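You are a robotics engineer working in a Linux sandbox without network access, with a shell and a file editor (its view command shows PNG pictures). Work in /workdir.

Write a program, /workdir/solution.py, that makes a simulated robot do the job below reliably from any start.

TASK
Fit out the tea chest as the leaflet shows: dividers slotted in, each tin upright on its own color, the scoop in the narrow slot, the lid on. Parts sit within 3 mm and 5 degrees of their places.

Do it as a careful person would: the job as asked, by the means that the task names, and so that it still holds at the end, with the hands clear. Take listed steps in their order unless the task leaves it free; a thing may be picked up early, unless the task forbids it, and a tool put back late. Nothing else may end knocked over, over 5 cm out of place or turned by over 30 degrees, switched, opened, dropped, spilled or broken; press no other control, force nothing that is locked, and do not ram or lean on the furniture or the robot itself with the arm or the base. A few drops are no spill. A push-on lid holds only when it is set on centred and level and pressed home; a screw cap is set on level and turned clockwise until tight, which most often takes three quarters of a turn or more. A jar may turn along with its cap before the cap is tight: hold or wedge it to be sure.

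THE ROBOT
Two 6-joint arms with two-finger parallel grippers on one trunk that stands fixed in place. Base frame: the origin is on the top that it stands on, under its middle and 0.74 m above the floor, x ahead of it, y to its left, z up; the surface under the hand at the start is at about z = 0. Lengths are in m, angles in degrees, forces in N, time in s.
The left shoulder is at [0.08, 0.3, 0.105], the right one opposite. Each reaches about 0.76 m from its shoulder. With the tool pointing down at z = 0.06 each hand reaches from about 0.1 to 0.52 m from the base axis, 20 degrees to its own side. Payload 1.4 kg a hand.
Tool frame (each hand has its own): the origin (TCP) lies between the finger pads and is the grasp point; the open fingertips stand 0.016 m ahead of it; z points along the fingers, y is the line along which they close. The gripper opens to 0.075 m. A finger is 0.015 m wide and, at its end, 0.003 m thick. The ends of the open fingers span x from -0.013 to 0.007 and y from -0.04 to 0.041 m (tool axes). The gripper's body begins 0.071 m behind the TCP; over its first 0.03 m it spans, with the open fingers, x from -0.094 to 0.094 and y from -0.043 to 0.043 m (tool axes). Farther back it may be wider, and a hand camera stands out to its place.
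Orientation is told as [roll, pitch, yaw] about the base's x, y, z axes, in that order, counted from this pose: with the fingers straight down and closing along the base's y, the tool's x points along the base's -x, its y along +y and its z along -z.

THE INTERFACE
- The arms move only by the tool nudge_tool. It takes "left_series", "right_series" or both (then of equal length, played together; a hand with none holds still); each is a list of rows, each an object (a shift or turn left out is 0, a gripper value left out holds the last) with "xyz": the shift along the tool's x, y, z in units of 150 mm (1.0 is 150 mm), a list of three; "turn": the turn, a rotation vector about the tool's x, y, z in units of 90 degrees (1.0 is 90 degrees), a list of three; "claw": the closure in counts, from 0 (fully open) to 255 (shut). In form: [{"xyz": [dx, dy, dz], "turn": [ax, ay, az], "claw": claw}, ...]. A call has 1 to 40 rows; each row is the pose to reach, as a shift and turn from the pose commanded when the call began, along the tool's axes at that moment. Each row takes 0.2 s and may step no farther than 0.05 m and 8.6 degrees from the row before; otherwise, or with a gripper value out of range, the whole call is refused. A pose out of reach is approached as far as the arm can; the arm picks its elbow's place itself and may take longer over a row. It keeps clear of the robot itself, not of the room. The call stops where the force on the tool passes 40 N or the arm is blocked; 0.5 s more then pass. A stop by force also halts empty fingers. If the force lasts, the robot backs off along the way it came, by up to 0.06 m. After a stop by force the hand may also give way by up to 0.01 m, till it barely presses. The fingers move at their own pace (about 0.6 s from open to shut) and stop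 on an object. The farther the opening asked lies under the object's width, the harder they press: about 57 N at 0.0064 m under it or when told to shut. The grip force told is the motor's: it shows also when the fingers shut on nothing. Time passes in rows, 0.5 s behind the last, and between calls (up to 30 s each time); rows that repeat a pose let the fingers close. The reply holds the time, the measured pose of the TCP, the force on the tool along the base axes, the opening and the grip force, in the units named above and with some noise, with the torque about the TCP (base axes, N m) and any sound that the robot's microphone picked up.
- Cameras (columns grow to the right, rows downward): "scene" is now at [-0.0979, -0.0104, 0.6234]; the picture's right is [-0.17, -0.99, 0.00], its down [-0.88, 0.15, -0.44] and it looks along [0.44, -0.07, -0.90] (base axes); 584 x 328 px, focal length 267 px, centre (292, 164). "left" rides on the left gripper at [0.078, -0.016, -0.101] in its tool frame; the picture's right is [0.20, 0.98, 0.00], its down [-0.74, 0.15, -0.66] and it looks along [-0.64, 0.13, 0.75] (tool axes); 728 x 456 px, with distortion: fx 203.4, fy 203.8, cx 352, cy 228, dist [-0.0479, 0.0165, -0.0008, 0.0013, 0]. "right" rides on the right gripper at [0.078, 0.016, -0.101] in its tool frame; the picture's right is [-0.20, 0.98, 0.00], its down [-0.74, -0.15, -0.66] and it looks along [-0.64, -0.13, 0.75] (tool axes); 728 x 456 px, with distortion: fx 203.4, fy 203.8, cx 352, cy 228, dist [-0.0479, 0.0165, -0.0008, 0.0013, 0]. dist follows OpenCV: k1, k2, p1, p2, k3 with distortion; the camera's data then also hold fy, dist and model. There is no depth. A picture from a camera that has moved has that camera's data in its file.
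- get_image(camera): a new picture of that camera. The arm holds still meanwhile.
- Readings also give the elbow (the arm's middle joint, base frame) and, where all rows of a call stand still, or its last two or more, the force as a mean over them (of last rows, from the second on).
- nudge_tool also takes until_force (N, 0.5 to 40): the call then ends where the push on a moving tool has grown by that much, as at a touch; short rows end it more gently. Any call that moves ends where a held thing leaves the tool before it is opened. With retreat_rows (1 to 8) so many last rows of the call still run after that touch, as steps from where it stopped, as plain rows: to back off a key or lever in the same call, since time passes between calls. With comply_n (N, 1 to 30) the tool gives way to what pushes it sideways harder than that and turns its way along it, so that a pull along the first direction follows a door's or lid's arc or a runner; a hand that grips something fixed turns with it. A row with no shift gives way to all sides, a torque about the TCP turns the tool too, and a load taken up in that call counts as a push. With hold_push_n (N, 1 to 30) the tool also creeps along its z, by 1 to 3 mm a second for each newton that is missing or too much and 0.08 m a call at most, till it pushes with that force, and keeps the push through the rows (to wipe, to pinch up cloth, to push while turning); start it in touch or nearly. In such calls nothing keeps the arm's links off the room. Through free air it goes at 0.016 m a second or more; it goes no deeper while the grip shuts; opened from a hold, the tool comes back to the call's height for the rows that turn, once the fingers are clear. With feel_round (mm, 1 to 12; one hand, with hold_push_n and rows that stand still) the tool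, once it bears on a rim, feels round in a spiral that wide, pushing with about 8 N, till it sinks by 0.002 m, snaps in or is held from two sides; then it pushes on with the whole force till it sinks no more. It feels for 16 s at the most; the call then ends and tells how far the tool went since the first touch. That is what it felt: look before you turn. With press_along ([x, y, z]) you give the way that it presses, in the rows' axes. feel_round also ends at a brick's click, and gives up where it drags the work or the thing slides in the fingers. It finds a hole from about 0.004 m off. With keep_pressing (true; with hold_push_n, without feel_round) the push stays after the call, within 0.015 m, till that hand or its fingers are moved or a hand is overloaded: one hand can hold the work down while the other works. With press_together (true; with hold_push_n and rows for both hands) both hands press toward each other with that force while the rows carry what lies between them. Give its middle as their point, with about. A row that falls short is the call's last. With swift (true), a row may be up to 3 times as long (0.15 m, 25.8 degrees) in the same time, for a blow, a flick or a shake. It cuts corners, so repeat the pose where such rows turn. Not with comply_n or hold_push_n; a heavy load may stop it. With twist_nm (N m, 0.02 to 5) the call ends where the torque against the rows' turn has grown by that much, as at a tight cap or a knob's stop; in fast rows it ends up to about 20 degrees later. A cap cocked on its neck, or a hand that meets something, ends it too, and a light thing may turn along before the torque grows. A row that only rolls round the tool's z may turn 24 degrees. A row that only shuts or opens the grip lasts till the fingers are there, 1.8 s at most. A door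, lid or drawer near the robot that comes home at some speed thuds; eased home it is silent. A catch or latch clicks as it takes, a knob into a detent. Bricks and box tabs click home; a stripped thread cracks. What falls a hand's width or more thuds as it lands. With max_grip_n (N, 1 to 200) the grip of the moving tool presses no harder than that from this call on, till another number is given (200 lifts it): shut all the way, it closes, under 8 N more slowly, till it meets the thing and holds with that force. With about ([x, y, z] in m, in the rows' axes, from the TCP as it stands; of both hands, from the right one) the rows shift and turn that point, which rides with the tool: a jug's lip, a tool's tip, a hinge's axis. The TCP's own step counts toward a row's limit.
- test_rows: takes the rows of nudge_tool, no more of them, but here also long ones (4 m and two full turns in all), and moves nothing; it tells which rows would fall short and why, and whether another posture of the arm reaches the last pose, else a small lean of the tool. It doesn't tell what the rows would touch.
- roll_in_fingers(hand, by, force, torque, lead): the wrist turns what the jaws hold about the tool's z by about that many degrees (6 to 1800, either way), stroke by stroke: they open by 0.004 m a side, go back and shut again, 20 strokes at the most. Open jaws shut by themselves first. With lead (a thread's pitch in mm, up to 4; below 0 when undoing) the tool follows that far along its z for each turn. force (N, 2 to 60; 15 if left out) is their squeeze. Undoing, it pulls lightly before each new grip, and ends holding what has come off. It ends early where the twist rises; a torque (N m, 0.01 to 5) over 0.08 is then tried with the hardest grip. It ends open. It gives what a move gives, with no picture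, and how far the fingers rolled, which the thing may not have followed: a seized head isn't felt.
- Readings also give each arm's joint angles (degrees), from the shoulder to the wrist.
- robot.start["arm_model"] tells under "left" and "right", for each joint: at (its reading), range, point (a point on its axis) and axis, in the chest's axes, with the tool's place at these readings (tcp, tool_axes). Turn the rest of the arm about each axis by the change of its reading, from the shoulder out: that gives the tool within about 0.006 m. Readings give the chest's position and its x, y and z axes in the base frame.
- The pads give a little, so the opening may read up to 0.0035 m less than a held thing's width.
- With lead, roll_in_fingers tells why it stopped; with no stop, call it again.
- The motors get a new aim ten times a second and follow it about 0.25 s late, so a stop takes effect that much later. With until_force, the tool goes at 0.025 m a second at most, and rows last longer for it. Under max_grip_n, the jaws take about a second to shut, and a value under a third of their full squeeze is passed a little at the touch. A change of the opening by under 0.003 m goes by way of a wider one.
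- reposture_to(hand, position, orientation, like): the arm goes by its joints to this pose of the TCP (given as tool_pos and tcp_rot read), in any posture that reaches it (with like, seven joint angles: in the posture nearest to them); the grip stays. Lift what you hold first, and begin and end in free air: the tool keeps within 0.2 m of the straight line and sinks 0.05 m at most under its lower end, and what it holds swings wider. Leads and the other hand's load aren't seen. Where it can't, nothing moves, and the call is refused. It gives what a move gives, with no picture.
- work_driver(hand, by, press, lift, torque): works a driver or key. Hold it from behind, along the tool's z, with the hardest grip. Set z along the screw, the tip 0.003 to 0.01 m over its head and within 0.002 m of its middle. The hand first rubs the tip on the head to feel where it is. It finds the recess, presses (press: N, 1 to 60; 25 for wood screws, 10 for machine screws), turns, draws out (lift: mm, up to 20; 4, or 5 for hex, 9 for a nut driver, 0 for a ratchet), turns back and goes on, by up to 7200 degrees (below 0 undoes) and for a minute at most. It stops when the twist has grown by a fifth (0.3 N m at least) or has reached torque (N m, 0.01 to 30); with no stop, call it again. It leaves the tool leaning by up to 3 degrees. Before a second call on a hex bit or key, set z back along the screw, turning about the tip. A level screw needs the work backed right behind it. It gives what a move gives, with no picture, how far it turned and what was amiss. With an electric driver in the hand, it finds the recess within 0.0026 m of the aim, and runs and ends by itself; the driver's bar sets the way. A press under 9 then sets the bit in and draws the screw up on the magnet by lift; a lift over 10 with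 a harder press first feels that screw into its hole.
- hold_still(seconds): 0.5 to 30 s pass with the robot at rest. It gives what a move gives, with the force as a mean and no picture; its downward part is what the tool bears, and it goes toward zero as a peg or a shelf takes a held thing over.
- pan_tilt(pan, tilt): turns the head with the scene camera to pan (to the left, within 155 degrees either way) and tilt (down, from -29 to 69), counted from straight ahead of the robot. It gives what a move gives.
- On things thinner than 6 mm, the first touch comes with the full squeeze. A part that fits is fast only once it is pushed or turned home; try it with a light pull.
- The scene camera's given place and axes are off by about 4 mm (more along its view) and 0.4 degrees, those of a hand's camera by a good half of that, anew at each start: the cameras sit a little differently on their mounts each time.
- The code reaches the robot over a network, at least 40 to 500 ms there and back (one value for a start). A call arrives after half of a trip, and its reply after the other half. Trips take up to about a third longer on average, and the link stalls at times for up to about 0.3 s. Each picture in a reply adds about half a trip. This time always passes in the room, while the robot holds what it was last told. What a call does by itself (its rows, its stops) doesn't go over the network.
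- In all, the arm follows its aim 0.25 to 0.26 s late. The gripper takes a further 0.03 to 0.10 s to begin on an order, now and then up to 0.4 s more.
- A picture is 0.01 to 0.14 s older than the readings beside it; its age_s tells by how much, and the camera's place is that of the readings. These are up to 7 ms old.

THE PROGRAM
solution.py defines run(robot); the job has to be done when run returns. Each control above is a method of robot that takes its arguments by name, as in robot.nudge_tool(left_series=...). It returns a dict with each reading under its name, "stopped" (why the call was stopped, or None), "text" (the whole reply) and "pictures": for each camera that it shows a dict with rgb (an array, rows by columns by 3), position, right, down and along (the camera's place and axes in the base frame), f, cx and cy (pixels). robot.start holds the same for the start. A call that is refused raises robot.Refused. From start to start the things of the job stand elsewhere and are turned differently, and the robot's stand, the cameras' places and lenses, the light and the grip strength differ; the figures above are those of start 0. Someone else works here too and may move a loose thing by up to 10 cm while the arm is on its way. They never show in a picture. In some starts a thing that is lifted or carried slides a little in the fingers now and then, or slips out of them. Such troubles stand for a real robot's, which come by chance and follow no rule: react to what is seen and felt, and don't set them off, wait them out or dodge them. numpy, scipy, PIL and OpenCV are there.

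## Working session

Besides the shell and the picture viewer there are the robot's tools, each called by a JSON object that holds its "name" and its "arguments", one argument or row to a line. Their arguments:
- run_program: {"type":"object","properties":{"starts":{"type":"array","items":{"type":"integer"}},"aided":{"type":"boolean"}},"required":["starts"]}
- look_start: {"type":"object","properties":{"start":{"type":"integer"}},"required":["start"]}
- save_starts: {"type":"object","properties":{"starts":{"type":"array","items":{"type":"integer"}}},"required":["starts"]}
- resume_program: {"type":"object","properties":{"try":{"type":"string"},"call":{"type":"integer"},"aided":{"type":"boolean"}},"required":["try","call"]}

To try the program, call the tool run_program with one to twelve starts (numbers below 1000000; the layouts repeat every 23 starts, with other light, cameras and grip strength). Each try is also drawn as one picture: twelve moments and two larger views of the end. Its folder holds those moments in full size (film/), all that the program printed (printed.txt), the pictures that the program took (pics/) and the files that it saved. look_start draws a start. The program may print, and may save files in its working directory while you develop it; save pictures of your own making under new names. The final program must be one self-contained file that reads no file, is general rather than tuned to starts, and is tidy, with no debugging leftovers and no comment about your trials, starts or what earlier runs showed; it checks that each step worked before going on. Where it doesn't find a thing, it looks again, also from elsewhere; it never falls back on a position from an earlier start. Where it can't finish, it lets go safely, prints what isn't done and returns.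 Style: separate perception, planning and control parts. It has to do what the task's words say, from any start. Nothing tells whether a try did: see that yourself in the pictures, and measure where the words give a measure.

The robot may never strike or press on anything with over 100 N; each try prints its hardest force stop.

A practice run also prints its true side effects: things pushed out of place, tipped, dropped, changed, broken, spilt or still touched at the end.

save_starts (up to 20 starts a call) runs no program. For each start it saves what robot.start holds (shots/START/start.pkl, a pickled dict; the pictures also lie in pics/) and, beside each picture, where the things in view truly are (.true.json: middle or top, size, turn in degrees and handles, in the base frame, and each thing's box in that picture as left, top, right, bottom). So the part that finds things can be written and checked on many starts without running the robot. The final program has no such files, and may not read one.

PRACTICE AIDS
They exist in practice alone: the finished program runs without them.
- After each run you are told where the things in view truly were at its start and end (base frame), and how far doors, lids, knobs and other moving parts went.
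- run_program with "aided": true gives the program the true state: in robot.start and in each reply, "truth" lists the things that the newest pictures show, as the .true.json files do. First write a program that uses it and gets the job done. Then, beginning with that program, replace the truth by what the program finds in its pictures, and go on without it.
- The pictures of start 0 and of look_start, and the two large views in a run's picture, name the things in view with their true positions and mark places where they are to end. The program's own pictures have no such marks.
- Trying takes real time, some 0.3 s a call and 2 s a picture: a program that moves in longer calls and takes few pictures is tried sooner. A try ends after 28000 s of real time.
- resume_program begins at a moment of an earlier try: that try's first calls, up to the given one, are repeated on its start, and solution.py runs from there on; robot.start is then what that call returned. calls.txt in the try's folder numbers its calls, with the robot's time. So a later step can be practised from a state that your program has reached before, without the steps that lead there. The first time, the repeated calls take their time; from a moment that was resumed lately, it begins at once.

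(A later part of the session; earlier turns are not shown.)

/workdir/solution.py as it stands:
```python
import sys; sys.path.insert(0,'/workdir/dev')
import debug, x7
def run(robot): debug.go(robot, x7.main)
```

```bash
cd /workdir; cat src/4_control.py
```

```text
# ======================================================================================
# Control
# ======================================================================================


class Setback(Exception):
    """A step didn't go as it should."""


class Lost(Setback):
    """A thing isn't where it was thought to be."""

    def __init__(self, thing):
        super().__init__(f"the {thing.name} isn't where it was")
        self.thing = thing


class BadGrip(Setback):
    """The part in the hand had better be taken anew."""


class Arm:
    """Moves one arm.  Its aim runs ahead of its readings by a lag, which friction causes."""

    FRICTION = np.radians([0.1, 0.25, 0.2, 0.33, 0.42, 0.46])
    SLACK = np.radians([0.9, 1.2, 1.0, 1.6, 1.6, 2.2])
    STIFFNESS = np.array([80, 80, 80, 12, 10, 10])
    OPEN = 0.075

    def __init__(self, robot, side):
        self.robot, self.side, self.name = robot, side, "left" if side > 0 else "right"
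        self.linkage = Linkage(side)
        self.calibration = Calibration(self.linkage)
        self.lag, self.heading = np.zeros(6), np.ones(6)
        self.part = self.held = None      # what it holds, and that part's pose in the tool frame
        self.note(robot.start)
        self.aim, self.aim_known = self.reading, False

    @property
    def joints(self):
        return self.reading + self.calibration.offsets

    @property
    def intended(self):
        """The pose that the present aim stands for."""
        return self.linkage.tool(self.aim + self.calibration.offsets - self.lag)

    @property
    def tool(self):
        return self.linkage.tool(self.joints)

    @property
    def load(self):
        """Points on what it holds, in the tool frame."""
        return None if self.part is None else self.part.outline(self.held)

    @property
    def is_empty(self):
        return self.part is None or self.width < self.part.width - 0.004

    def note(self, reply):
        rotation = Rotation.from_euler("xyz", reply[self.name + "_tcp_rot"], degrees=True).as_matrix()
        self.reading = self.linkage.posture(pose(rotation @ TOOL_DOWN, reply[self.name + "_tool_pos"]))
        self.width = reply[self.name + "_width"]

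    def regain_aim(self):
        """Gives the arm an aim in absolute terms, from which its later steps count."""
        joints = self.linkage.raised(self.reading, 0.01)
        tool = self.linkage.tool(joints)
        angles = Rotation.from_matrix(tool[:3, :3] @ TOOL_DOWN).as_euler("xyz", degrees=True)
        try:
            self.note(self.robot.reposture_to(hand=self.name, position=tool[:3, 3].tolist(),
                                              orientation=angles.tolist()))
            self.aim = joints
        except self.robot.Refused:
            self.aim = self.reading
        self.aim_known = True

    def send(self, aims, opening=None, **options):
        """Runs through aims for the joints, one a row."""
        for first in range(0, len(aims), 40):
            chunk = np.clip(aims[first:first + 40], self.linkage.LOW + DEG, self.linkage.HIGH - DEG)
            steps = inverse(self.linkage.tool(self.aim)) @ self.linkage.tools(chunk)
            rows = [{"xyz": (step[:3, 3] / 0.15).tolist(), "turn": (turn_of(step) / (90 * DEG)).tolist()}
                    for step in steps]
            if opening is not None:
                rows[0]["claw"] = int(np.clip(round(255 * (1 - opening / self.OPEN)), 0, 255))
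            try:
                reply = self.robot.nudge_tool(**{self.name + "_series": rows}, **options)
            except self.robot.Refused as refusal:
                raise Setback(f"a move of the {self.name} arm was refused: {refusal}") from refusal
            self.note(reply)
            self.aim = chunk[-1]
            if reply["stopped"] or "out of reach" in reply["text"]:
                self.aim, self.aim_known = self.reading, "is now the measured" in reply["text"]
                self.lag = np.zeros(6)
                if "until_force" not in options or not reply["stopped"]:
                    raise Setback(f"the {self.name} arm was stopped: {reply['stopped'] or 'out of reach'}")
                print("   touch:", reply["stopped"])  #DBG
                break
        if self.part is not None and self.is_empty:
            raise Setback(f"the {self.part.name} slipped out")

    def aim_for(self, joints):
        return joints - self.calibration.offsets + self.lag

    def set_fingers(self, opening):
        self.send([self.aim] * 2, opening)

    def head(self, heading):
        """Shifts the lag of the joints that turn back, to help them over their friction."""
        self.lag = self.lag + (heading - self.heading) * self.FRICTION
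        self.heading = heading

    def follow(self, path, opening=None):
        """Goes along postures in free air, and closes in on the last."""
        self.lag = self.heading * self.FRICTION
        self.close_in(self.linkage.tool(path[-1]), path[1:-1], opening, 0.75)

    def close_in(self, goal, lead=(), opening=None, learning=0.4):
        """Comes down to a pose with each joint from the same side as before, so that friction
        and play leave the same error each time, and that error is allowed for."""
        joints = self.linkage.posture(goal)
        rise = self.linkage.raised(joints, 0.008) - joints
        self.head(np.where([0, 1, 1, 1, 0, 0] * rise > 0, -1, 1))
        aim, back = self.aim_for(joints), -self.heading * np.maximum(np.abs(rise), self.SLACK)
        rows = paced(self.linkage, [self.aim, *[self.aim_for(row) + back for row in lead], aim + back],
                     0.03 if self.part else 0.042)[1:]
        self.send([*rows, *[aim + share * back for share in (1, 0.5, 0.2, 0, 0, 0)]], opening)
        self.lag = self.lag + learning * (self.aim - self.reading - self.lag)

    def glide(self, *goals, stride=0.008, **options):
        """Goes straight from pose to pose."""
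        aims = []
        for start, goal in zip((self.intended, *goals), goals):
            line = np.array([blend(start, goal, share) for share in np.linspace(0, 1, 9)])
            joints = paced(self.linkage, self.linkage.postures(line), stride)
            for before, after in zip(joints, joints[1:]):
                self.head(np.where(np.abs(after - before) > 0.04 * DEG, np.sign(after - before), self.heading))
                aims.append(self.aim_for(after))
        self.send(aims + aims[-1:], **options)

    def weave(self, goals, pushes, point):
        """Runs through poses that go to and fro, which frees the joints of their lag.  At each, a
        point of the tool also pushes with a force on whatever holds it back."""
        self.lag, self.heading = np.zeros(6), np.zeros(6)
        aims = []
        for joints, push in zip(self.linkage.postures(np.array(goals)), pushes):
            places = spread_over(self.linkage.tools(joints + 1e-4 * np.eye(7, 6)), point[None])[:, 0]
            aims.append(self.aim_for(joints) + (places[:6] - places[6]) @ push / 1e-4 / self.STIFFNESS)
        self.send(aims)

    def rise(self, height):
        """Goes straight up, as far as the wrist lets it."""
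        self.glide(self.linkage.tool(self.linkage.raised(self.joints, height)))


class Fitting:
    """Steers the part in a hand into its seat, by that hand's camera.  Heights count from the seat."""

    def __init__(self, arm, eyes, chest, seat):
        self.arm, self.eyes, self.chest, self.seat, self.part = arm, eyes, chest, seat, arm.part
        self.seen = chest.pose
        outline = self.part.outline(upright())
        self.foot = outline[outline[:, 2] < 0.001]

    def look(self):
        view = self.eyes.hand_view(self.arm)
        if not self.eyes.locate_held(self.arm, view):
            raise BadGrip(f"the {self.part.name} can't be seen in the fingers")
        self.seen = self.eyes.locate(self.arm, view, self.chest)

    def glance(self):
        """Looks while the part is in the chest.  What is hidden then is taken to be as it was."""
        view = self.eyes.hand_view(self.arm)
        self.eyes.locate_held(self.arm, view)
        try:
            self.seen = self.eyes.locate(self.arm, view, self.chest, (0, 0.01))
        except Lost:
            self.seen = self.chest.pose
            print("   blind")  #DBG

    def report(self, tag, height):  #DBG
        e = inverse(self.seen @ shifted(self.seat, height * Z)) @ self.arm.tool @ self.arm.held  #DBG
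        print("  ", tag, (e[:3, 3] * 1000).round(2), np.degrees(turn_of(e)).round(2), "top", round((self.errors()[:, 2].max() - height) * 1000, 1), "chest", (self.chest.pose[:2, 3] * 1000).round(1), round(yaw_of(self.chest.pose) / DEG, 1))  #DBG

    def goal(self, height):
        return self.seen @ shifted(self.seat, height * Z) @ inverse(self.arm.held)

    def offset(self):
        """The part's pose, counted from its seat."""
        return inverse(self.seen @ self.seat) @ self.arm.tool @ self.arm.held

    def errors(self):
        """How far the points of the part's foot are from their places, along the part's axes."""
        return carry(self.offset(), self.foot) - self.foot

    def has_sunk(self, height):
        self.glance()
        self.report("sink %.0f" % (height * 1000), height)  #DBG
        return self.errors()[:, 2].max() < height + 0.004

    def line_up(self, goal):
        """Comes to a pose over the mouth; goal gives that pose by what was seen last."""
        for _ in range(5):
            self.arm.close_in(goal())
            self.look()
            self.report("line", self.part.depth + 0.006)  #DBG
            if stray(carry(self.arm.held, self.foot), self.arm.tool, goal()) < self.part.play:
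                break

    def enter(self):
        self.line_up(lambda: self.goal(self.part.depth + 0.006))
        return self.sink(self.part.depth - 0.008, 0.002)

    def sink(self, height, stride=0.004):
        self.arm.glide(self.goal(height), stride=stride, until_force=20)
        return self.has_sunk(height)

    def centre(self, height):
        """Shifts the part to the middle of its seat, just above the floor."""
        for _ in range(5):
            if np.linalg.norm(self.offset()[:2, 3]) < 0.0012:
                break
            error = (self.offset()[:3, 3] - height * Z) * [0.8, 0.8, 0.5]
            self.arm.glide(shifted(self.arm.intended, -(self.seen @ self.seat)[:3, :3] @ error), stride=0.002)
            self.glance()
            self.report("centre", height)  #DBG

    def go_down(self):
        if self.sink(0.003):
            self.centre(0.003)
            return True
        return False

    def set_home(self):
        self.arm.glide(shifted(self.arm.intended, -(self.offset()[2, 3] + 0.001) * Z), stride=0.002)
        self.glance()  #DBG
        self.report("home", 0)  #DBG

    def lift_out(self):
        """Levels the part where it is, so that it can't jam, and draws it out."""
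        self.arm.glide(self.goal(self.errors()[:, 2].max()), self.goal(self.part.depth + 0.016), stride=0.004)
        self.look()

    def insert(self):
        self.arm.close_in(self.goal(self.part.depth + 0.022))
        self.look()
        for _ in range(5):
            if self.enter() and self.go_down():
                return self.set_home()
            self.lift_out()
        raise BadGrip(f"the {self.part.name} doesn't go in")


class DividerFitting(Fitting):
    """The joints stick and slip by more than the play of a groove, so the grooves have to guide.
    The end under the camera dips into the chest and feels along the wall for its groove.  While it
    stays pressed in there, the other end comes down and wags till it drops into its own."""

    DIP, BACK, PUSH = 0.0065, 0.007, 1.35

    def slanted(self, near, far, along=0.0, across=0.0, wag=0.0):
        """The tool's pose with the divider's ends at two heights over the rim."""
        half = self.part.half_length
        slant = pose(turn(np.arcsin((far - near) / (2 * half)) * Y), [half + along, across, self.part.depth + near])
        return (self.seen @ self.seat @ upright(yaw=wag / half) @ slant @ upright(-half)
                @ inverse(self.arm.held))

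    def feel(self, stages, cycles, rows):
        """Weaves through stages: a share of the time, the first three arguments of slanted, the
        amplitudes of the other two, and the push toward the near end."""
        shares = np.linspace(0, 1, rows + 1)[1:]
        steps = np.column_stack([np.interp(shares, np.array(stages)[:, 0], column)
                                 for column in np.array(stages).T[1:]])
        steps[:, 3:5] *= np.sin(2 * np.pi * cycles * shares)[:, None]
        self.arm.weave([self.slanted(*step[:5]) for step in steps], steps[:, 5:] * (self.seen @ self.seat)[:3, 0],
                       carry(self.arm.held, self.part.half_length * X))

    def enter(self):
        dip, back, push = self.DIP, self.BACK, self.PUSH
        self.line_up(lambda: self.slanted(0.006, 0.024, -back))
        self.feel([(0.0, 0.006, 0.024, -back, 0, 0, 0), (0.15, -dip, 0.012, -back, 0, 0, 0),
                   (0.35, -dip, 0.012, 0, 0.002, 0, 0.3 * push), (0.8, -dip, 0.012, 0, 0.009, 0, push),
                   (0.95, -dip, 0.012, 0, 0, 0, push)], 4, 40)
        self.glance()
        near = carry(self.offset(), self.part.half_length * X) - self.part.half_length * X
        print("   near end", (near * 1000).round(1), np.degrees(turn_of(self.offset())).round(1))  #DBG
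        if near[0] < -0.0028 or near[2] > self.part.depth - 0.003:
            return False
        self.feel([(0.0, -dip, 0.012, 0, 0, 0, push), (0.15, -dip, 0.002, 0, 0, 0.001, push),
                   (0.75, -dip, -0.004, 0, 0, 0.0026, push), (0.95, -0.008, -0.008, 0, 0, 0, 0)], 4, 40)
        return self.has_sunk(self.part.depth - 0.008)

    def go_down(self):
        return self.sink(0.012) and self.sink(0.002)


class LidFitting(Fitting):
    """The lid hides the chest from the hand's camera, so it is set on by touch: one corner dips
    outside the chest's lip and is drawn against it, and then the lid is laid flat."""

    CORNER = np.array([1, 1, 0]) / np.sqrt(2)

    def look(self):
        self.eyes.locate_held(self.arm, self.eyes.hand_view(self.arm))
        self.seen = self.arm.calibration.chest

    def dipped(self, height, outward, tilt):
        dip = pose(turn(tilt * DEG * np.cross(Z, self.CORNER)), self.seat[:3, 3] + height * Z + outward * self.CORNER)
        return self.seen @ dip @ pose(self.seat[:3, :3]) @ inverse(self.arm.held)

    def insert(self):
        self.arm.close_in(self.goal(self.part.depth + 0.012))
        for _ in range(3):
            self.look()
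            for _ in range(2):
                self.arm.close_in(self.dipped(0.02, 0.005, 3.3))
            self.report("hover", 0.02)  #DBG
            for stage in ((0.0095, 0.005, 3.3), (0.0095, -0.005, 3.3), (0.002, -0.005, 0), (-0.003, -0.002, 0)):
                self.arm.glide(self.dipped(*stage), stride=0.002)
                self.report("stage", 0)  #DBG
            self.look()
            self.report("down", 0)  #DBG
            if self.errors()[:, 2].max() < 0.0035:
                return
            self.arm.glide(shifted(self.arm.tool, 0.02 * Z))
        raise BadGrip("the lid doesn't go on")
```

```bash
cd /workdir; cat src/5_job.py; cat dev/debug.py dev/lib.py
```

```text
# ======================================================================================
# The job
# ======================================================================================

CARRY_HEIGHT = 0.085      # of a part's foot, when it comes over the chest
LOOKOUTS = np.radians([[swing, shoulder, 80 - shoulder, 85, 0, 0]
                       for shoulder in (-10, 22) for swing in (62, 20, -25, -70)])


class Job:
    def __init__(self, robot):
        self.workplace = Workplace()
        self.chest = self.workplace.chest
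        self.arms = {side: Arm(robot, side) for side in (1, -1)}
        self.eyes = Eyes(robot, self.arms, self.workplace)
        self.planner = Planner(self.workplace, self.eyes.is_bare)

    # ---- getting about

    def travel(self, arm, joints, opening=None):
        self.park(self.arms[-arm.side])
        self.go(arm, joints, opening)

    def go(self, arm, joints, opening=None):
        if not arm.aim_known:
            arm.regain_aim()
        linkage, start, end = arm.linkage, arm.joints, joints
        lead, tail = [], []
        if start[0] * arm.side > 100 * DEG:
            start = linkage.aloft(end[0])
            lead = paced(linkage, [arm.joints, start], 0.012)
        if end[0] * arm.side > 100 * DEG:
            end = linkage.aloft(start[0])
            tail = paced(linkage, [end, joints], 0.012)
        path = self.planner.path(arm.side, start, end, max(arm.width, opening or 0), arm.load, arm.part)
        arm.follow([*lead, *path, *tail], opening)

    def park(self, arm):
        if np.abs(arm.joints - arm.linkage.parked).max() > 8 * DEG:
            self.go(arm, arm.linkage.parked)

    # ---- finding things

    def views(self):
        """Sets of pictures of the table: first the scene camera's, then one after another from the hands."""
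        for arm in self.arms.values():
            self.park(arm)
        yield [self.eyes.scene_view(pan) for pan in (0, 25, -25)]
        for postures in (LOOKOUTS[:4], LOOKOUTS[4:]):
            for arm in self.arms.values():
                for joints in postures * [-arm.side, 1, 1, 1, 1, 1]:
                    if arm.part is None and self.planner.is_clear(arm.side, joints, arm.width):
                        self.travel(arm, joints)
                        view = self.eyes.hand_view(arm)
                        self.eyes.block_robot(view, arm)
                        yield [view]

    def find(self, things):
        """Looks for things from place after place, till it is sure of them all."""
        best = {thing: (0.5 * thing.sure, None) for thing in things}
        for number, views in enumerate(self.views()):
            first = self.eyes.overview is None
            if first:
                self.eyes.find_leaflets(views[0])
            for thing in things:
                if thing.pose is None:
                    best[thing] = max(best[thing], *(self.eyes.best_sighting(view, thing) for view in views),
                                      key=lambda sighting: sighting[0])
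                    if best[thing][0] > thing.sure - 0.008 * number:
                        thing.move_to(best[thing][1])
            if first:
                self.eyes.keep_overview(views[0])
            print("  find", views[0].name, {t.name[:3]: round(best[t][0], 2) for t in things if t.pose is None or not number})  #DBG
            if all(thing.pose is not None for thing in things):
                break
        for thing in things:
            thing.move_to(best[thing][1])
        if self.chest in things and self.chest.pose is not None:
            for arm in self.arms.values():
                arm.calibration.expect_chest(self.chest.pose, 0.012)

    def require(self, thing):
        if thing.pose is None:
            self.find([thing])
        if thing.pose is None:
            raise Setback(f"the {thing.name} can't be found")

    # ---- handling

    def look_at(self, arm, part):
        return self.eyes.locate_part(arm, self.eyes.hand_view(arm), part)

    def approach(self, arm, part, tool):
        """Comes over a part with open fingers, and measures it and its neighbours."""
        self.travel(arm, arm.linkage.posture(shifted(tool, part.rise * Z)), self.planner.opening(part))
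        view = self.eyes.hand_view(arm)
        seen = self.eyes.locate_part(arm, view, part)
        self.eyes.check_neighbours(view, self.workplace.holder(part))
        return seen

    def pick(self, arm, part, grip):
        opening = self.planner.opening(part)
        for _ in range(3):
            arm.close_in(shifted(part.pose @ grip, 0.025 * Z))
            self.look_at(arm, part)
            if stray(finger_points(opening)[:16], arm.tool, part.pose @ grip) < 0.15 * (opening - part.width) + 0.0005:
                break
        arm.glide(part.pose @ grip)
        arm.set_fingers(0)
        if not part.width - 0.004 < arm.width < part.width + 0.003:
            raise Setback(f"the fingers missed the {part.name}")
        try:
            arm.held = inverse(arm.tool) @ self.look_at(arm, part)[0]
        except Lost:
            arm.held = inverse(grip)
        arm.part = part
        d = arm.held @ grip  #DBG
        print("  width", arm.width, "held vs plan", (d[:3, 3] * 1000).round(1), np.degrees(turn_of(d)).round(1), np.degrees(arm.joints).round())  #DBG
        contents = self.workplace.holder(part).contents
        try:
            arm.glide(shifted(arm.tool, part.rise * Z))
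        finally:
            if not arm.is_empty:      # else it has sunk back to where it stood
                contents.pop(part, None)

    def let_go(self, arm, opening, rise):
        arm.part = None
        arm.set_fingers(opening)
        arm.glide(shifted(arm.tool, rise * Z))

    def set_down(self, arm, part, tool):
        spot = stood_up(tool @ arm.held, 0)
        self.travel(arm, arm.linkage.posture(shifted(tool, part.rise * Z)))
        self.eyes.locate_held(arm, self.eyes.hand_view(arm))
        arm.close_in(shifted(spot @ inverse(arm.held), 0.02 * Z))
        arm.glide(shifted(spot @ inverse(arm.held), -0.003 * Z), stride=0.005)
        part.pose, part.measured, part.relay_cost = spot, spot, 2 * part.relay_cost
        self.let_go(arm, part.opening, part.rise)

    def viewpoint(self, arm, tool):
        """A posture near a pose over the chest, from which the camera sees the chest past the lid."""
        options = []
        for offset in np.vstack([circle(radius, 0, 12) for radius in (0.11, 0.14, 0.18)]):
            joints = arm.linkage.raised(arm.linkage.posture(shifted(tool, offset)), 0)
            if self.planner.is_clear(arm.side, joints, arm.width, arm.load, arm.part):
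                points = self.eyes.in_sight(arm, arm.linkage.tool(joints), self.chest)
                options.append((min(points, 260) - 600 * np.linalg.norm(offset), joints))
        print("  viewpoints", sorted(round(o[0]) for o in options)[-3:], len(options))  #DBG
        if not options:
            raise Setback("there is no room to look at the chest")
        return max(options, key=lambda option: option[0])[1]

    def seat(self, arm, part):
        """Sets a part into the chest, unless the chest turns out to have moved too far for that."""
        before, tool = self.chest.pose, self.planner.seat_options(arm.side, part, inverse(arm.held)[None])[0].tool
        seat = inverse(before) @ tool @ arm.held
        above = arm.linkage.raised(arm.linkage.posture(tool), CARRY_HEIGHT - seat[2, 3])
        print("  seat", np.degrees(arm.linkage.posture(tool)).round())  #DBG
        fitting = (DividerFitting if isinstance(part, Divider) else Fitting)(arm, self.eyes, self.chest, seat)
        self.travel(arm, self.viewpoint(arm, arm.linkage.tool(above)) if isinstance(part, Lid) else above)
        fitting.look()
        distance, angle = gap_between(fitting.goal(0), tool)
        if distance > 0.02 or angle > 10 * DEG:
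            return False
        if isinstance(part, Lid):
            fitting = LidFitting(arm, self.eyes, self.chest, seat)
            self.go(arm, above)
        fitting.insert()
        self.chest.contents[part] = seat
        self.chest.move_to(self.chest.pose)
        self.let_go(arm, self.planner.opening(part), 0.05)
        return self.sits_well(part, *self.look_at(arm, part))

    def sits_well(self, part, seen, chest):
        if part not in self.chest.contents:
            return False
        error = inverse(chest @ self.chest.contents[part]) @ seen
        print("  PLACED", (error[:3, 3] * 1000).round(2), np.degrees(turn_of(error)).round(2))  #DBG
        return part.is_home(error)

    def survey(self, arm, lid, grip):
        """Lets the empty hand measure the chest from where it will set the lid on."""
        tool = self.planner.seat_options(arm.side, lid, grip[None])[0].tool
        self.travel(arm, arm.linkage.raised(arm.linkage.posture(tool), 0.035), lid.opening)
        self.eyes.locate(arm, self.eyes.hand_view(arm), self.chest)

    def fetch(self, part):
        """Takes a part, unless it has moved too far for the plan.  Tells whether it turns out to
        sit in its place already."""
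        self.require(self.workplace.holder(part))
        leg = self.planner.next_leg(part)
        arm, before, grip = self.arms[leg.side], part.pose, inverse(part.pose) @ leg.start
        if isinstance(part, Lid) and leg.end is None and part not in self.chest.contents:
            self.survey(arm, part, grip)
        if self.sits_well(part, *self.approach(arm, part, leg.start)):
            return True
        distance, angle = gap_between(before, part.pose)
        cost = self.planner.table_options(arm.side, part, part.pose, grip[None], (0,))[0].cost
        if distance < 0.025 and angle < 15 * DEG and np.isfinite(cost):
            self.pick(arm, part, grip)
        return False

    def advance(self, part):
        """Takes the next step with a part, and tells whether it then sits in its place."""
        self.require(self.chest)
        arm = next((arm for arm in self.arms.values() if arm.part is part), None)
        if arm is None:
            return self.fetch(part)
        leg = self.planner.next_leg(part, arm.side, arm.held)
        if leg.end is None:
            return self.seat(arm, part)
        self.set_down(arm, part, leg.end)
        return False

    # ---- setbacks

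    def forget(self, thing):
        """Gives up a thing's place.  For a part in the chest or the rest, theirs is doubted first."""
        holder = self.workplace.holder(thing)
        thing.refuted.append(thing.pose)
        if len(thing.refuted) < 3:
            holder.move_to(None)
        else:
            holder.contents.pop(thing, None)
            thing.move_to(None)

    def recover(self, unload):
        """Brings the hands up to a safe height, and if asked sets down what they hold."""
        for arm in self.arms.values():
            if arm.part is not None and arm.is_empty:
                part, arm.part = arm.part, None
                if self.workplace.holder(part) is part:
                    part.pose = part.measured = stood_up(arm.tool @ arm.held, 0)
            if arm.tool[2, 3] < 0.12:
                if arm.part is None:
                    arm.set_fingers(min(arm.width + RELEASE, arm.OPEN))
                arm.rise(0.125 - arm.tool[2, 3])
            if unload and arm.part is not None:
                self.set_down(arm, arm.part, self.planner.resting_place(arm.side, arm.part, arm.held))

    def fit_in(self, part):
        setback = None
        for _ in range(20):
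            try:
                if setback is not None:
                    self.recover(isinstance(setback, BadGrip))
                setback = None
                if self.advance(part):
                    return
            except Setback as error:
                setback = error
                print("  SETBACK", error)  #DBG
                if isinstance(error, Lost):
                    self.forget(error.thing)
        raise setback or Setback(f"the {part.name} doesn't sit in its place")

    def withdraw(self):
        """Sets down whatever the hands hold, and takes them clear of the table."""
        for _ in range(3):
            try:
                self.recover(True)
                for arm in self.arms.values():
                    self.park(arm)
                return
            except Setback as error:
                print(f"While withdrawing, {error}.")

    def run(self):
        workplace = self.workplace
        to_do = list(workplace.parts)
        try:
            self.find([self.chest, workplace.lid, workplace.rest, *workplace.tins, workplace.scoop])
            while to_do:
                print("==", to_do[0].name)  #DBG
                self.fit_in(to_do[0])
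                to_do.pop(0)
        except Setback as error:
            print(f"Stopped, as {error}. Not in place: {', '.join(part.name for part in to_do)}.")
        self.withdraw()


def run(robot):
    Job(robot).run()
"""dev wrapper: runs the src program with logging and overlays"""
import lib, time, traceback, os, pickle
from lib import *
from harness import Spy
def go(robot, main=None):
    out0=sys.stdout; sys.stdout=open("trace.txt","w",buffering=1)
    spy=Spy(robot); os.makedirs('ov',exist_ok=True); t0=time.time()
    pic0=Eyes.picture
    def picture(self,camera):
        p=self.robot.get_image(camera=camera)['pictures'][camera]; v=View(p); v.pic=p; v.cam=camera; v.name=f'{spy._n:03d}'; v.items=[]; return v
    Eyes.picture=picture
    last={}
    hv0=Eyes.hand_view
    def hand_view(self,arm):
        v=hv0(self,arm); rs=[o.robot for o in (self,*self.arms.values())]
        for o in (self,*self.arms.values()): o.robot=None
        ov,self.overview=self.overview,None
        pickle.dump((self,arm.side,{k:x for k,x in v.pic.items() if k!='rgb'}),open(f'ov/{v.name}.pkl','wb'))
        self.overview=ov
        for o in (self,*self.arms.values()): o.robot=spy
        return v
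    Eyes.hand_view=hand_view
    def flush():
        v=last.pop('v',None)
        if v is not None and v.items:
            cv2.imwrite(f'ov/{v.name}.jpg',overlay(v,v.items,2,blocked=v.blocked),[1,88])
    def add(v,shape,T):
        if last.get('v') is not v: flush()
        last['v']=v; v.items.append((shape,T))
    m0=Eyes.measure
    def measure(self,view,thing,reach):
        f=m0(self,view,thing,reach); add(view,thing.shape,f.pose@np.eye(4)); view.items[-1]=(thing.shape,inverse(view.pose)@f.pose)
        d=inverse(thing.pose)@f.pose
        print(f'    [{view.name}] {thing.name} r{reach} sup {f.support:.2f} n {f.points} d',(d[:3,3]*1000).round(1),np.degrees(turn_of(d)).round(1)); return f
    Eyes.measure=measure
    w0=Eyes.locate_within
    def locate_within(self,view,*a):
        if last.get('v') is not view: flush()
        last['v']=view; return w0(self,view,*a)
    Eyes.locate_within=locate_within
    h0=Eyes.locate_held
    def locate_held(self,arm,view,*a,**k):
        try: return h0(self,arm,view,*a,**k)
        finally: add(view,arm.part.shape,inverse(view.pose)@arm.tool@arm.held)
    Eyes.locate_held=locate_held
    ov0=overlay
    def flush():
        v=last.pop('v',None)
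        if v is not None and v.items:
            cv2.imwrite(f'ov/{v.name}.jpg',ov0(v,[(s,v.pose@T) for s,T in v.items],2),[1,88])
    try: (main or lib.run)(spy)
    except Exception: traceback.print_exc(file=sys.stdout)
    flush(); print("real time",round(time.time()-t0)); sys.stdout=out0
"""dev: load the src parts as one module namespace"""
import glob, sys, types, pickle, json
sys.path.insert(0,'/workdir/dev')
def source(): return ''.join(l for f in sorted(glob.glob('/workdir/src/*.py')) for l in open(f) if '#DBG' not in l)
_ns={}
for _f in sorted(glob.glob('/workdir/src/*.py')): exec(compile(open(_f).read(),_f,'exec'),globals())
from harness import load
from pf import pic_file, names, run_dir
np.set_printoptions(precision=3,suppress=True,linewidth=200)
def read_pose(r,h): return pose(Rotation.from_euler('xyz',r[h+'_tcp_rot'],degrees=True).as_matrix()@TOOL_DOWN,r[h+'_tool_pos'])
def true_pose(t): return upright(t['centre'][0],t['centre'][1],t['foot_top_z'][0],t['yaw']*DEG)
def run_views(d):
    L=load(d); fs=[f for f in sorted(glob.glob(d+'/pics/*.png'),key=lambda f:int(f.split('/')[-1].split('_')[0])) if not f.split('/')[-1].startswith('000_')]
    out=[]; last=None; i=0
    for n,name,kw,r in L:
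        if name=='note': continue
        if 'left_tool_pos' in r: last=r
        if name=='get_image':
            c=kw['camera']; p=dict(r['pictures'][c]); p['rgb']=cv2.imread(fs[i])[:,:,::-1].copy(); v=View(p); v.name=fs[i].split('/')[-1][:-4]; v.cam=c; v.state=last; v.truth=r.get('truth'); v.pic=p; v.n=n
            if c!='scene': v.tool=read_pose(last,c); v.block_hand(v.tool,last[c+'_width'])
            out.append(v); i+=1
    return out
def overlay(v,items,scale=2,crop=None,blocked=None,gamma=1.0):
    im=(255*(v.pic['rgb'][:,:,::-1]/255.)**gamma).astype(np.uint8); im=cv2.resize(im,None,fx=scale,fy=scale,interpolation=cv2.INTER_CUBIC)
    b=v.blocked if blocked is None else blocked
    cs,_=cv2.findContours(cv2.resize(b,im.shape[1::-1],interpolation=cv2.INTER_NEAREST),cv2.RETR_LIST,cv2.CHAIN_APPROX_SIMPLE); cv2.drawContours(im,cs,-1,(255,128,0),1)
    allp=[]
    for shape,T in items:
        e=shape.edges[~hidden_by(shape.solids,shape.edges[:,:3],carry(inverse(T),v.pose[:3,3]))]; e=np.vstack([e,lump_outlines(v,shape,T)]); e=e[v.shows(carry(T,e[:,:3]),b)]
        if not len(e): continue
        f,n,c=match_edges(v,e,T,1.5); u=v.pixels(carry(T,e[:,:3])); r=((u-f)*n).sum(1); allp.append(u)
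        for p,x,k in zip(u,r,c):
            x0,y0=((p+0.5)*scale-0.5).round().astype(int); cv2.circle(im,(int(x0),int(y0)),1+(scale>3),(0,255,0) if abs(x)<0.7 and k>0.03 else (0,0,255),-1)
    if crop and allp:
        u=np.vstack(allp); c=(u.min(0)+u.max(0))/2; x0=int(np.clip(c[0]-crop[0]/2,0,v.size[0]-crop[0])*scale); y0=int(np.clip(c[1]-crop[1]/2,0,v.size[1]-crop[1])*scale); im=im[y0:y0+int(crop[1]*scale),x0:x0+int(crop[0]*scale)]
    elif crop: im=im[:int(crop[1]*scale),:int(crop[0]*scale)]
    im=im[::-1,::-1].copy() if v.cam!='scene' else im.copy()
    cv2.putText(im,v.name,(4,14),0,0.5,(0,255,255)); return im
def tile(ims,cols,out):
    ims=list(ims)
    while len(ims)%cols: ims.append(np.zeros_like(ims[0]))
    cv2.imwrite(out,np.vstack([np.hstack(ims[i:i+cols]) for i in range(0,len(ims),cols)]))
def shot(i,c):
    s=pickle.load(open(f'/workdir/shots/{i}/start.pkl','rb')); v=View(s['pictures'][c]); v.pic=s['pictures'][c]; v.cam=c; v.name=f'{i}{c}'; v.state=s
    v.truth=json.load(open(f'/workdir/shots/{i}/pics/000_{c}.true.json'))['things']
    if c!='scene': v.tool=read_pose(s,c)
    return v
def multi(v,shape,guess,spread,n=12,seed=0,**kw):
    rng=np.random.default_rng(seed); best=None
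    for k in range(n):
        f=fit_shape(v,shape,guess,spread,start=rng.normal(size=6)*np.array(spread)*0.6*(k>0),**kw)
        if best is None or f.points>best.points: best=f
    return best
def all_things(i):
    out=[]
    for c in ('scene','left','right'):
        for t in json.load(open(f'/workdir/shots/{i}/pics/000_{c}.true.json'))['things']:
            if not any(u['name']==t['name'] and u['centre']==t['centre'] for u in out): out.append(t)
    return out
def fill_truth(w,things):
    names={'tea chest':w.chest,'tea scoop':w.scoop,'tea chest lid':w.lid}
    for t in w.tins: names[t.name.replace(' tin',' tea tin')]=t
    for t in things:
        if t['name'] in names: names[t['name']].move_to(true_pose(t))
        if t['name']=='long divider': w.rest.move_to(true_pose(t)@inverse(upright(0,REST_PITCH,REST_TOP)))
        if t['name']=='leaflet' and abs(t['centre'][1])<0.4 and not w.leaflets: w.leaflets=[Leaflet()]; w.leaflets[0].pose=upright(t['centre'][0]-0.0965,t['centre'][1])

def replay(run,n):
    """eyes, arm, view as they were when hand picture n was taken"""
    d=run_dir(run)
    eyes,side,p=pickle.load(open(f'{d}/ov/{n:03d}.pkl','rb')); arm=eyes.arms[side]
    p['rgb']=cv2.imread(pic_file(run,n))[:,:,::-1].copy()
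    for a,b in zip(eyes.workplace.parts,Workplace().parts):
        for k,x in b.__dict__.items():
            if k not in('pose','contents','measured','refuted'): setattr(a,k,x)
    w=eyes.workplace
    for a in (w.chest,w.rest,*w.parts): a.__dict__.setdefault('measured',None)
    v=View(p); v.pic=p; v.cam=arm.name; v.name=f'{run}:{n}'; v.items=[]; v.pose=arm.tool@eyes.mounts[side]; v.block_hand(arm.tool,arm.width)
    return eyes,arm,v
```

```bash
cd /workdir; printf "import sys; sys.path.insert(0,'/workdir/dev')\nimport debug\ndef run(robot): debug.go(robot)\n" > solution.py; cat solution.py; cp -r src /tmp/src_bak5
```

```text
import sys; sys.path.insert(0,'/workdir/dev')
import debug
def run(robot): debug.go(robot)
```

{"name": "run_program", "arguments": {
  "starts": [1,2]
}}

```text
start 1: the program ran to its end; ended at 2284 s after 803 calls; force stops 0; side effects: none; picture: runs/029_start1/film.png
truly, at the start (base frame, m): tea chest middle [0.378, 0.193, 0.023], turned -163.0 degrees; long divider middle [0.2, -0.03, 0.027], turned -83.0 degrees; short divider middle [0.164, -0.035, 0.027], turned -83.0 degrees; short divider middle [0.128, -0.039, 0.027], turned -83.0 degrees; red tea tin middle [0.193, 0.261, 0.03], turned -175.0 degrees; green tea tin middle [0.379, 0.578, 0.03], turned 77.0 degrees; blue tea tin middle [0.342, 0.44, 0.03], turned -100.0 degrees; yellow tea tin middle [0.599, 0.603, 0.03], turned -95.0 degrees; purple tea tin middle [0.218, 0.432, 0.03], turned -173.0 degrees; black tea tin middle [0.439, 0.371, 0.03], turned 112.0 degrees; tea scoop middle [0.134, 0.517, 0.009], turned 4.0 degrees; tea chest lid middle [0.491, -0.091, 0.032], turned -90.0 degrees; candelabra arm middle [0.349, -0.416, 0.051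], turned 0.0 degrees; candelabra arm middle [0.349, -0.463, 0.051], turned 0.0 degrees; small tier middle [0.255, 0.71, 0.017], turned -90.0 degrees; candelabra arm middle [0.349, -0.51, 0.051], turned 0.0 degrees
truly, at the end (base frame, m): tea chest middle [0.379, 0.199, 0.023], turned -161.0 degrees; long divider middle [0.386, 0.178, 0.027], turned 19.0 degrees; short divider middle [0.413, 0.188, 0.027], turned -71.0 degrees; short divider middle [0.359, 0.169, 0.027], turned -71.0 degrees; red tea tin middle [0.449, 0.172, 0.038], turned -172.0 degrees; green tea tin middle [0.395, 0.153, 0.038], turned 4.0 degrees; blue tea tin middle [0.341, 0.134, 0.038], turned -110.0 degrees; yellow tea tin middle [0.429, 0.224, 0.038], turned -172.0 degrees; purple tea tin middle [0.376, 0.206, 0.038], turned -158.0 degrees; black tea tin middle [0.323, 0.188, 0.038], turned 71.0 degrees; tea scoop middle [0.362, 0.254, 0.017], turned -161.0 degrees; tea chest lid middle [0.491, -0.091, 0.032], turned -90.0 degrees

start 2: the program ran to its end; ended at 813 s after 368 calls; force stops 0; side effects: none; picture: runs/029_start2/film.png
truly, at the start (base frame, m): tea chest middle [0.301, -0.272, 0.023], turned 6.0 degrees; long divider middle [0.221, -0.479, 0.027], turned -102.0 degrees; short divider middle [0.186, -0.471, 0.027], turned -102.0 degrees; short divider middle [0.151, -0.464, 0.027], turned -102.0 degrees; red tea tin middle [0.078, -0.075, 0.03], turned 157.0 degrees; green tea tin middle [0.313, -0.038, 0.03], turned -91.0 degrees; blue tea tin middle [0.522, 0.077, 0.03], turned 152.0 degrees; yellow tea tin middle [0.454, -0.053, 0.03], turned 106.0 degrees; purple tea tin middle [0.202, 0.062, 0.03], turned -4.0 degrees; black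 tea tin middle [0.131, -0.162, 0.03], turned -162.0 degrees; tea scoop middle [0.27, -0.116, 0.009], turned -166.0 degrees; tea chest lid middle [0.407, -0.564, 0.032], turned -84.0 degrees; large tier middle [0.42, 0.22, 0.017], turned -90.0 degrees; medium tier middle [0.44, 0.385, 0.017], turned -90.0 degrees; crown middle [0.275, 0.315, 0.011], turned -90.0 degrees; small tier middle [0.255, 0.21, 0.017], turned -90.0 degrees
truly, at the end (base frame, m): tea chest middle [0.302, -0.269, 0.023], turned 7.0 degrees; long divider middle [0.299, -0.247, 0.027], turned 7.0 degrees; short divider middle [0.271, -0.251, 0.027], turned 97.0 degrees; short divider middle [0.327, -0.244, 0.027], turned 97.0 degrees; red tea tin middle [0.237, -0.226, 0.038], turned 120.0 degrees; green tea tin middle [0.295, -0.219, 0.038], turned -159.0 degrees; blue tea tin middle [0.353, -0.211, 0.038], turned 19.0 degrees; yellow tea tin middle [0.245, -0.284, 0.038], turned 175.0 degrees; purple tea tin middle [0.304, -0.275, 0.038], turned -102.0 degrees; black tea tin middle [0.357, -0.267, 0.038], turned 130.0 degrees; tea scoop middle [0.308, -0.325, 0.017], turned 7.0 degrees; tea chest lid middle [0.407, -0.564, 0.032], turned -84.0 degrees
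```

```bash
cd /workdir; for r in 029_start1 029_start2; do echo $r; grep "==\|SETBACK\|Stopped\|plan \|PLACED\|find\|Trace\|Error\|real" runs/$r/trace.txt | grep -v "held vs" | uniq -c | head -90; done
```

```text
029_start1
      1   find 006 {'che': 1.19, 'lid': 1.16, 'div': 0.8, 'blu': 0.98, 'gre': 0.97, 'red': 0.98, 'bla': 1.05, 'pur': 0.94, 'yel': 1.0, 'sco': 0.89}
      1   find 013 {'div': 0.8, 'sco': 0.89}
      1   find 015 {'div': 0.8}
      1   find 017 {'div': 0.8}
      1   find 019 {'div': 0.8}
      1   find 023 {}
      1 == long divider
      2   plan long divider 1  0.04
      1   PLACED [-0.47 -0.06  0.01] [-0.09  0.01  0.15]
      1 == first short divider
      1   plan first short divider 1  1.15
      1   plan first short divider 1  0.4
      1   PLACED [-0.64 -0.14  0.06] [-0.18 -0.   -0.07]
      1 == second short divider
      1   plan second short divider 1  1.11
      1   plan second short divider 1  0.68
      1   PLACED [-0.56 -0.07  0.06] [ 0.08 -0.    0.03]
      1 == blue tin
      1   plan blue tin 1  0.89
      1   plan blue tin 1  0.86
      1   PLACED [0.13 1.76 0.04] [-0.03  0.03 -0.03]
      1 == green tin
      1   plan green tin 1  1.41
      1   plan green tin 1  1.9
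      1   PLACED [-0.93  1.3  -0.17] [ 0.04  0.07 -0.01]
      1 == red tin
      1   plan red tin 1  1.87
      1   plan red tin 1  2.12
      1   PLACED [ 0.36  0.98 -0.08] [ 0.08 -0.   -0.01]
      1 == black tin
      1   plan black tin 1  0.98
      1   plan black tin 1  1.61
      1   PLACED [ 1.24  0.29 -0.2 ] [ 0.06  0.1  -0.19]
      1 == purple tin
      1   plan purple tin 1  0.96
      1   plan purple tin 1  0.89
      1   PLACED [-0.68  1.24 -0.12] [-0.07  0.1  -0.03]
      1 == yellow tin
      1   plan yellow tin 1 relay 8.62
      1   plan yellow tin 1 relay 5.96
      1   plan yellow tin 1 relay 3.74
      1   plan yellow tin 1  1.23
      1   plan yellow tin 1  1.45
      1   PLACED [-1.12  0.28 -0.18] [-0.05  0.07 -0.15]
      1 == scoop
      1   plan scoop -1 relay 6.13
      1   SETBACK the scoop isn't where it was
      1   find 303 {'sco': np.float64(0.88)}
      1   find 310 {'sco': np.float64(0.88)}
      1   find 312 {}
      1   plan scoop -1 relay 6.33
      1   SETBACK the scoop isn't where it was
      1   find 320 {'sco': np.float64(0.9)}
      1   find 327 {'sco': np.float64(0.9)}
      1   find 329 {}
      1   plan scoop -1 relay 6.33
      1   SETBACK the scoop isn't where it was
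      1   find 337 {'sco': np.float64(0.88)}
      1   find 344 {'sco': np.float64(0.88)}
      1   find 346 {'sco': np.float64(0.88)}
      1   find 348 {'sco': np.float64(0.88)}
      1   find 350 {}
      1   plan scoop 1  2.54
      1   plan scoop 1  2.91
      1   SETBACK the scoop isn't where it was
      1   find 388 {'che': 1.39}
      1   plan scoop 1  4.33
      1   SETBACK the chest isn't where it was
      1   find 399 {'che': np.float64(1.28)}
      1   plan scoop 1  4.33
      1   SETBACK the chest isn't where it was
      1   find 410 {'che': np.float64(1.15)}
      1   plan scoop 1  4.33
      1   SETBACK the scoop isn't where it was
      1   find 421 {'che': 1.4}
      1   plan scoop 1  4.33
      1   SETBACK the scoop isn't where it was
      1   find 432 {'sco': np.float64(0.91)}
      1   plan scoop -1 relay 7.22
      1   SETBACK the scoop isn't where it was
      1   find 443 {'sco': np.float64(0.77)}
      1   find 450 {'sco': np.float64(0.77)}
      1   find 452 {}
      1   plan scoop -1 relay 6.32
      1   SETBACK the scoop isn't where it was
      1   find 460 {'sco': np.float64(0.78)}
      1   find 467 {'sco': np.float64(0.78)}
      1   find 469 {}
      1   plan scoop -1 relay 6.32
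      1   SETBACK the scoop isn't where it was
029_start2
      1   find 006 {'che': 1.09, 'lid': 1.16, 'div': 1.18, 'blu': 0.99, 'gre': 0.94, 'red': 0.88, 'bla': 0.99, 'pur': 0.91, 'yel': 0.96, 'sco': 1.06}
      1 == long divider
      1   plan long divider -1  0.06
      1   plan long divider -1  0.0
      1   PLACED [-1.06 -0.04  0.02] [ 0.07 -0.    0.09]
      1 == first short divider
      1   plan first short divider -1  1.24
      1   plan first short divider -1  0.5
      1   PLACED [-0.69  0.19  0.04] [ 0.13  0.   -0.09]
      1 == second short divider
      1   plan second short divider -1  1.24
      1   plan second short divider -1  0.59
      1   PLACED [-0.68  0.05  0.03] [ 0.18  0.   -0.23]
      1 == blue tin
      1   plan blue tin 1 relay 4.98
      1   plan blue tin 1 relay 3.98
      1   plan blue tin -1  1.48
      1   plan blue tin -1  1.65
      1   PLACED [-0.53  2.95 -0.14] [0.14 0.05 0.03]
      1   plan blue tin -1  1.64
      1   PLACED [-0.63  3.   -0.1 ] [-0.01  0.11  0.  ]
      1   plan blue tin -1  0.72
      1   PLACED [ 0.11  0.53 -0.09] [-0.01  0.08 -0.12]
      1 == green tin
      1   plan green tin -1  0.85
      1   plan green tin -1  0.52
      1   PLACED [-2.8   0.06 -0.06] [ 0.03  0.01 -0.09]
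      1   plan green tin -1  1.61
      1   PLACED [-2.79 -0.13 -0.03] [ 0.01  0.02 -0.06]
      1   plan green tin -1  1.0
      1   PLACED [-1.1   0.6  -0.02] [ 0.01  0.04 -0.14]
      1 == red tin
      1   plan red tin -1  0.8
      1   plan red tin -1  0.55
      1   PLACED [ 0.02  1.27 -0.12] [ 0.06 -0.02  0.12]
      1 == black tin
      1   plan black tin -1  0.87
      1   plan black tin -1  1.14
      1   PLACED [-2.27 -0.93 -0.11] [-0.04  0.15  0.02]
      1   plan black tin -1  1.7
      1   PLACED [-2.17 -0.43 -0.16] [ 0.02  0.16 -0.05]
      1 == purple tin
      1   plan purple tin -1  1.37
      1   plan purple tin -1  1.05
      1   PLACED [-0.19  1.   -0.13] [-0.14  0.05 -0.01]
      1 == yellow tin
      1   plan yellow tin -1  1.84
      1   plan yellow tin -1  1.44
      1   PLACED [ 0.5   1.87 -0.19] [ 0.14  0.   -0.01]
      1 == scoop
      1   plan scoop -1 relay 5.9
      1   plan scoop -1 relay 5.82
      1   plan scoop -1  2.24
      1   plan scoop -1  2.72
      1   PLACED [-0.03  3.2  -0.14] [-0.07  0.06 -0.41]
      1   plan scoop -1  inf
      1   SETBACK no arm can bring the scoop to its place
      1   plan scoop -1  inf
      1   SETBACK no arm can bring the scoop to its place
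      1   plan scoop -1  inf
      1   SETBACK no arm can bring the scoop to its place
      1   plan scoop -1  inf
      1   SETBACK no arm can bring the scoop to its place
      1   plan scoop -1  inf
      1   SETBACK no arm can bring the scoop to its place
      1   plan scoop -1  inf
      1   SETBACK no arm can bring the scoop to its place
      1   plan scoop -1  inf
      1   SETBACK no arm can bring the scoop to its place
      1   plan scoop -1  inf
      1   SETBACK no arm can bring the scoop to its place
      1   plan scoop -1  inf
      1   SETBACK no arm can bring the scoop to its place
      1   plan scoop -1  inf
      1   SETBACK no arm can bring the scoop to its place
      1   plan scoop -1  inf
      1   SETBACK no arm can bring the scoop to its place
      1   plan scoop -1  inf
      1   SETBACK no arm can bring the scoop to its place
      1   plan scoop -1  inf
      1   SETBACK no arm can bring the scoop to its place
      1   plan scoop -1  inf
      1   SETBACK no arm can bring the scoop to its place
      1   plan scoop -1  inf
      1   SETBACK no arm can bring the scoop to its place
      1   plan scoop -1  inf
      1   SETBACK no arm can bring the scoop to its place
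      1 Stopped, as no arm can bring the scoop to its place. Not in place: scoop, lid.
      1 real time 748
```

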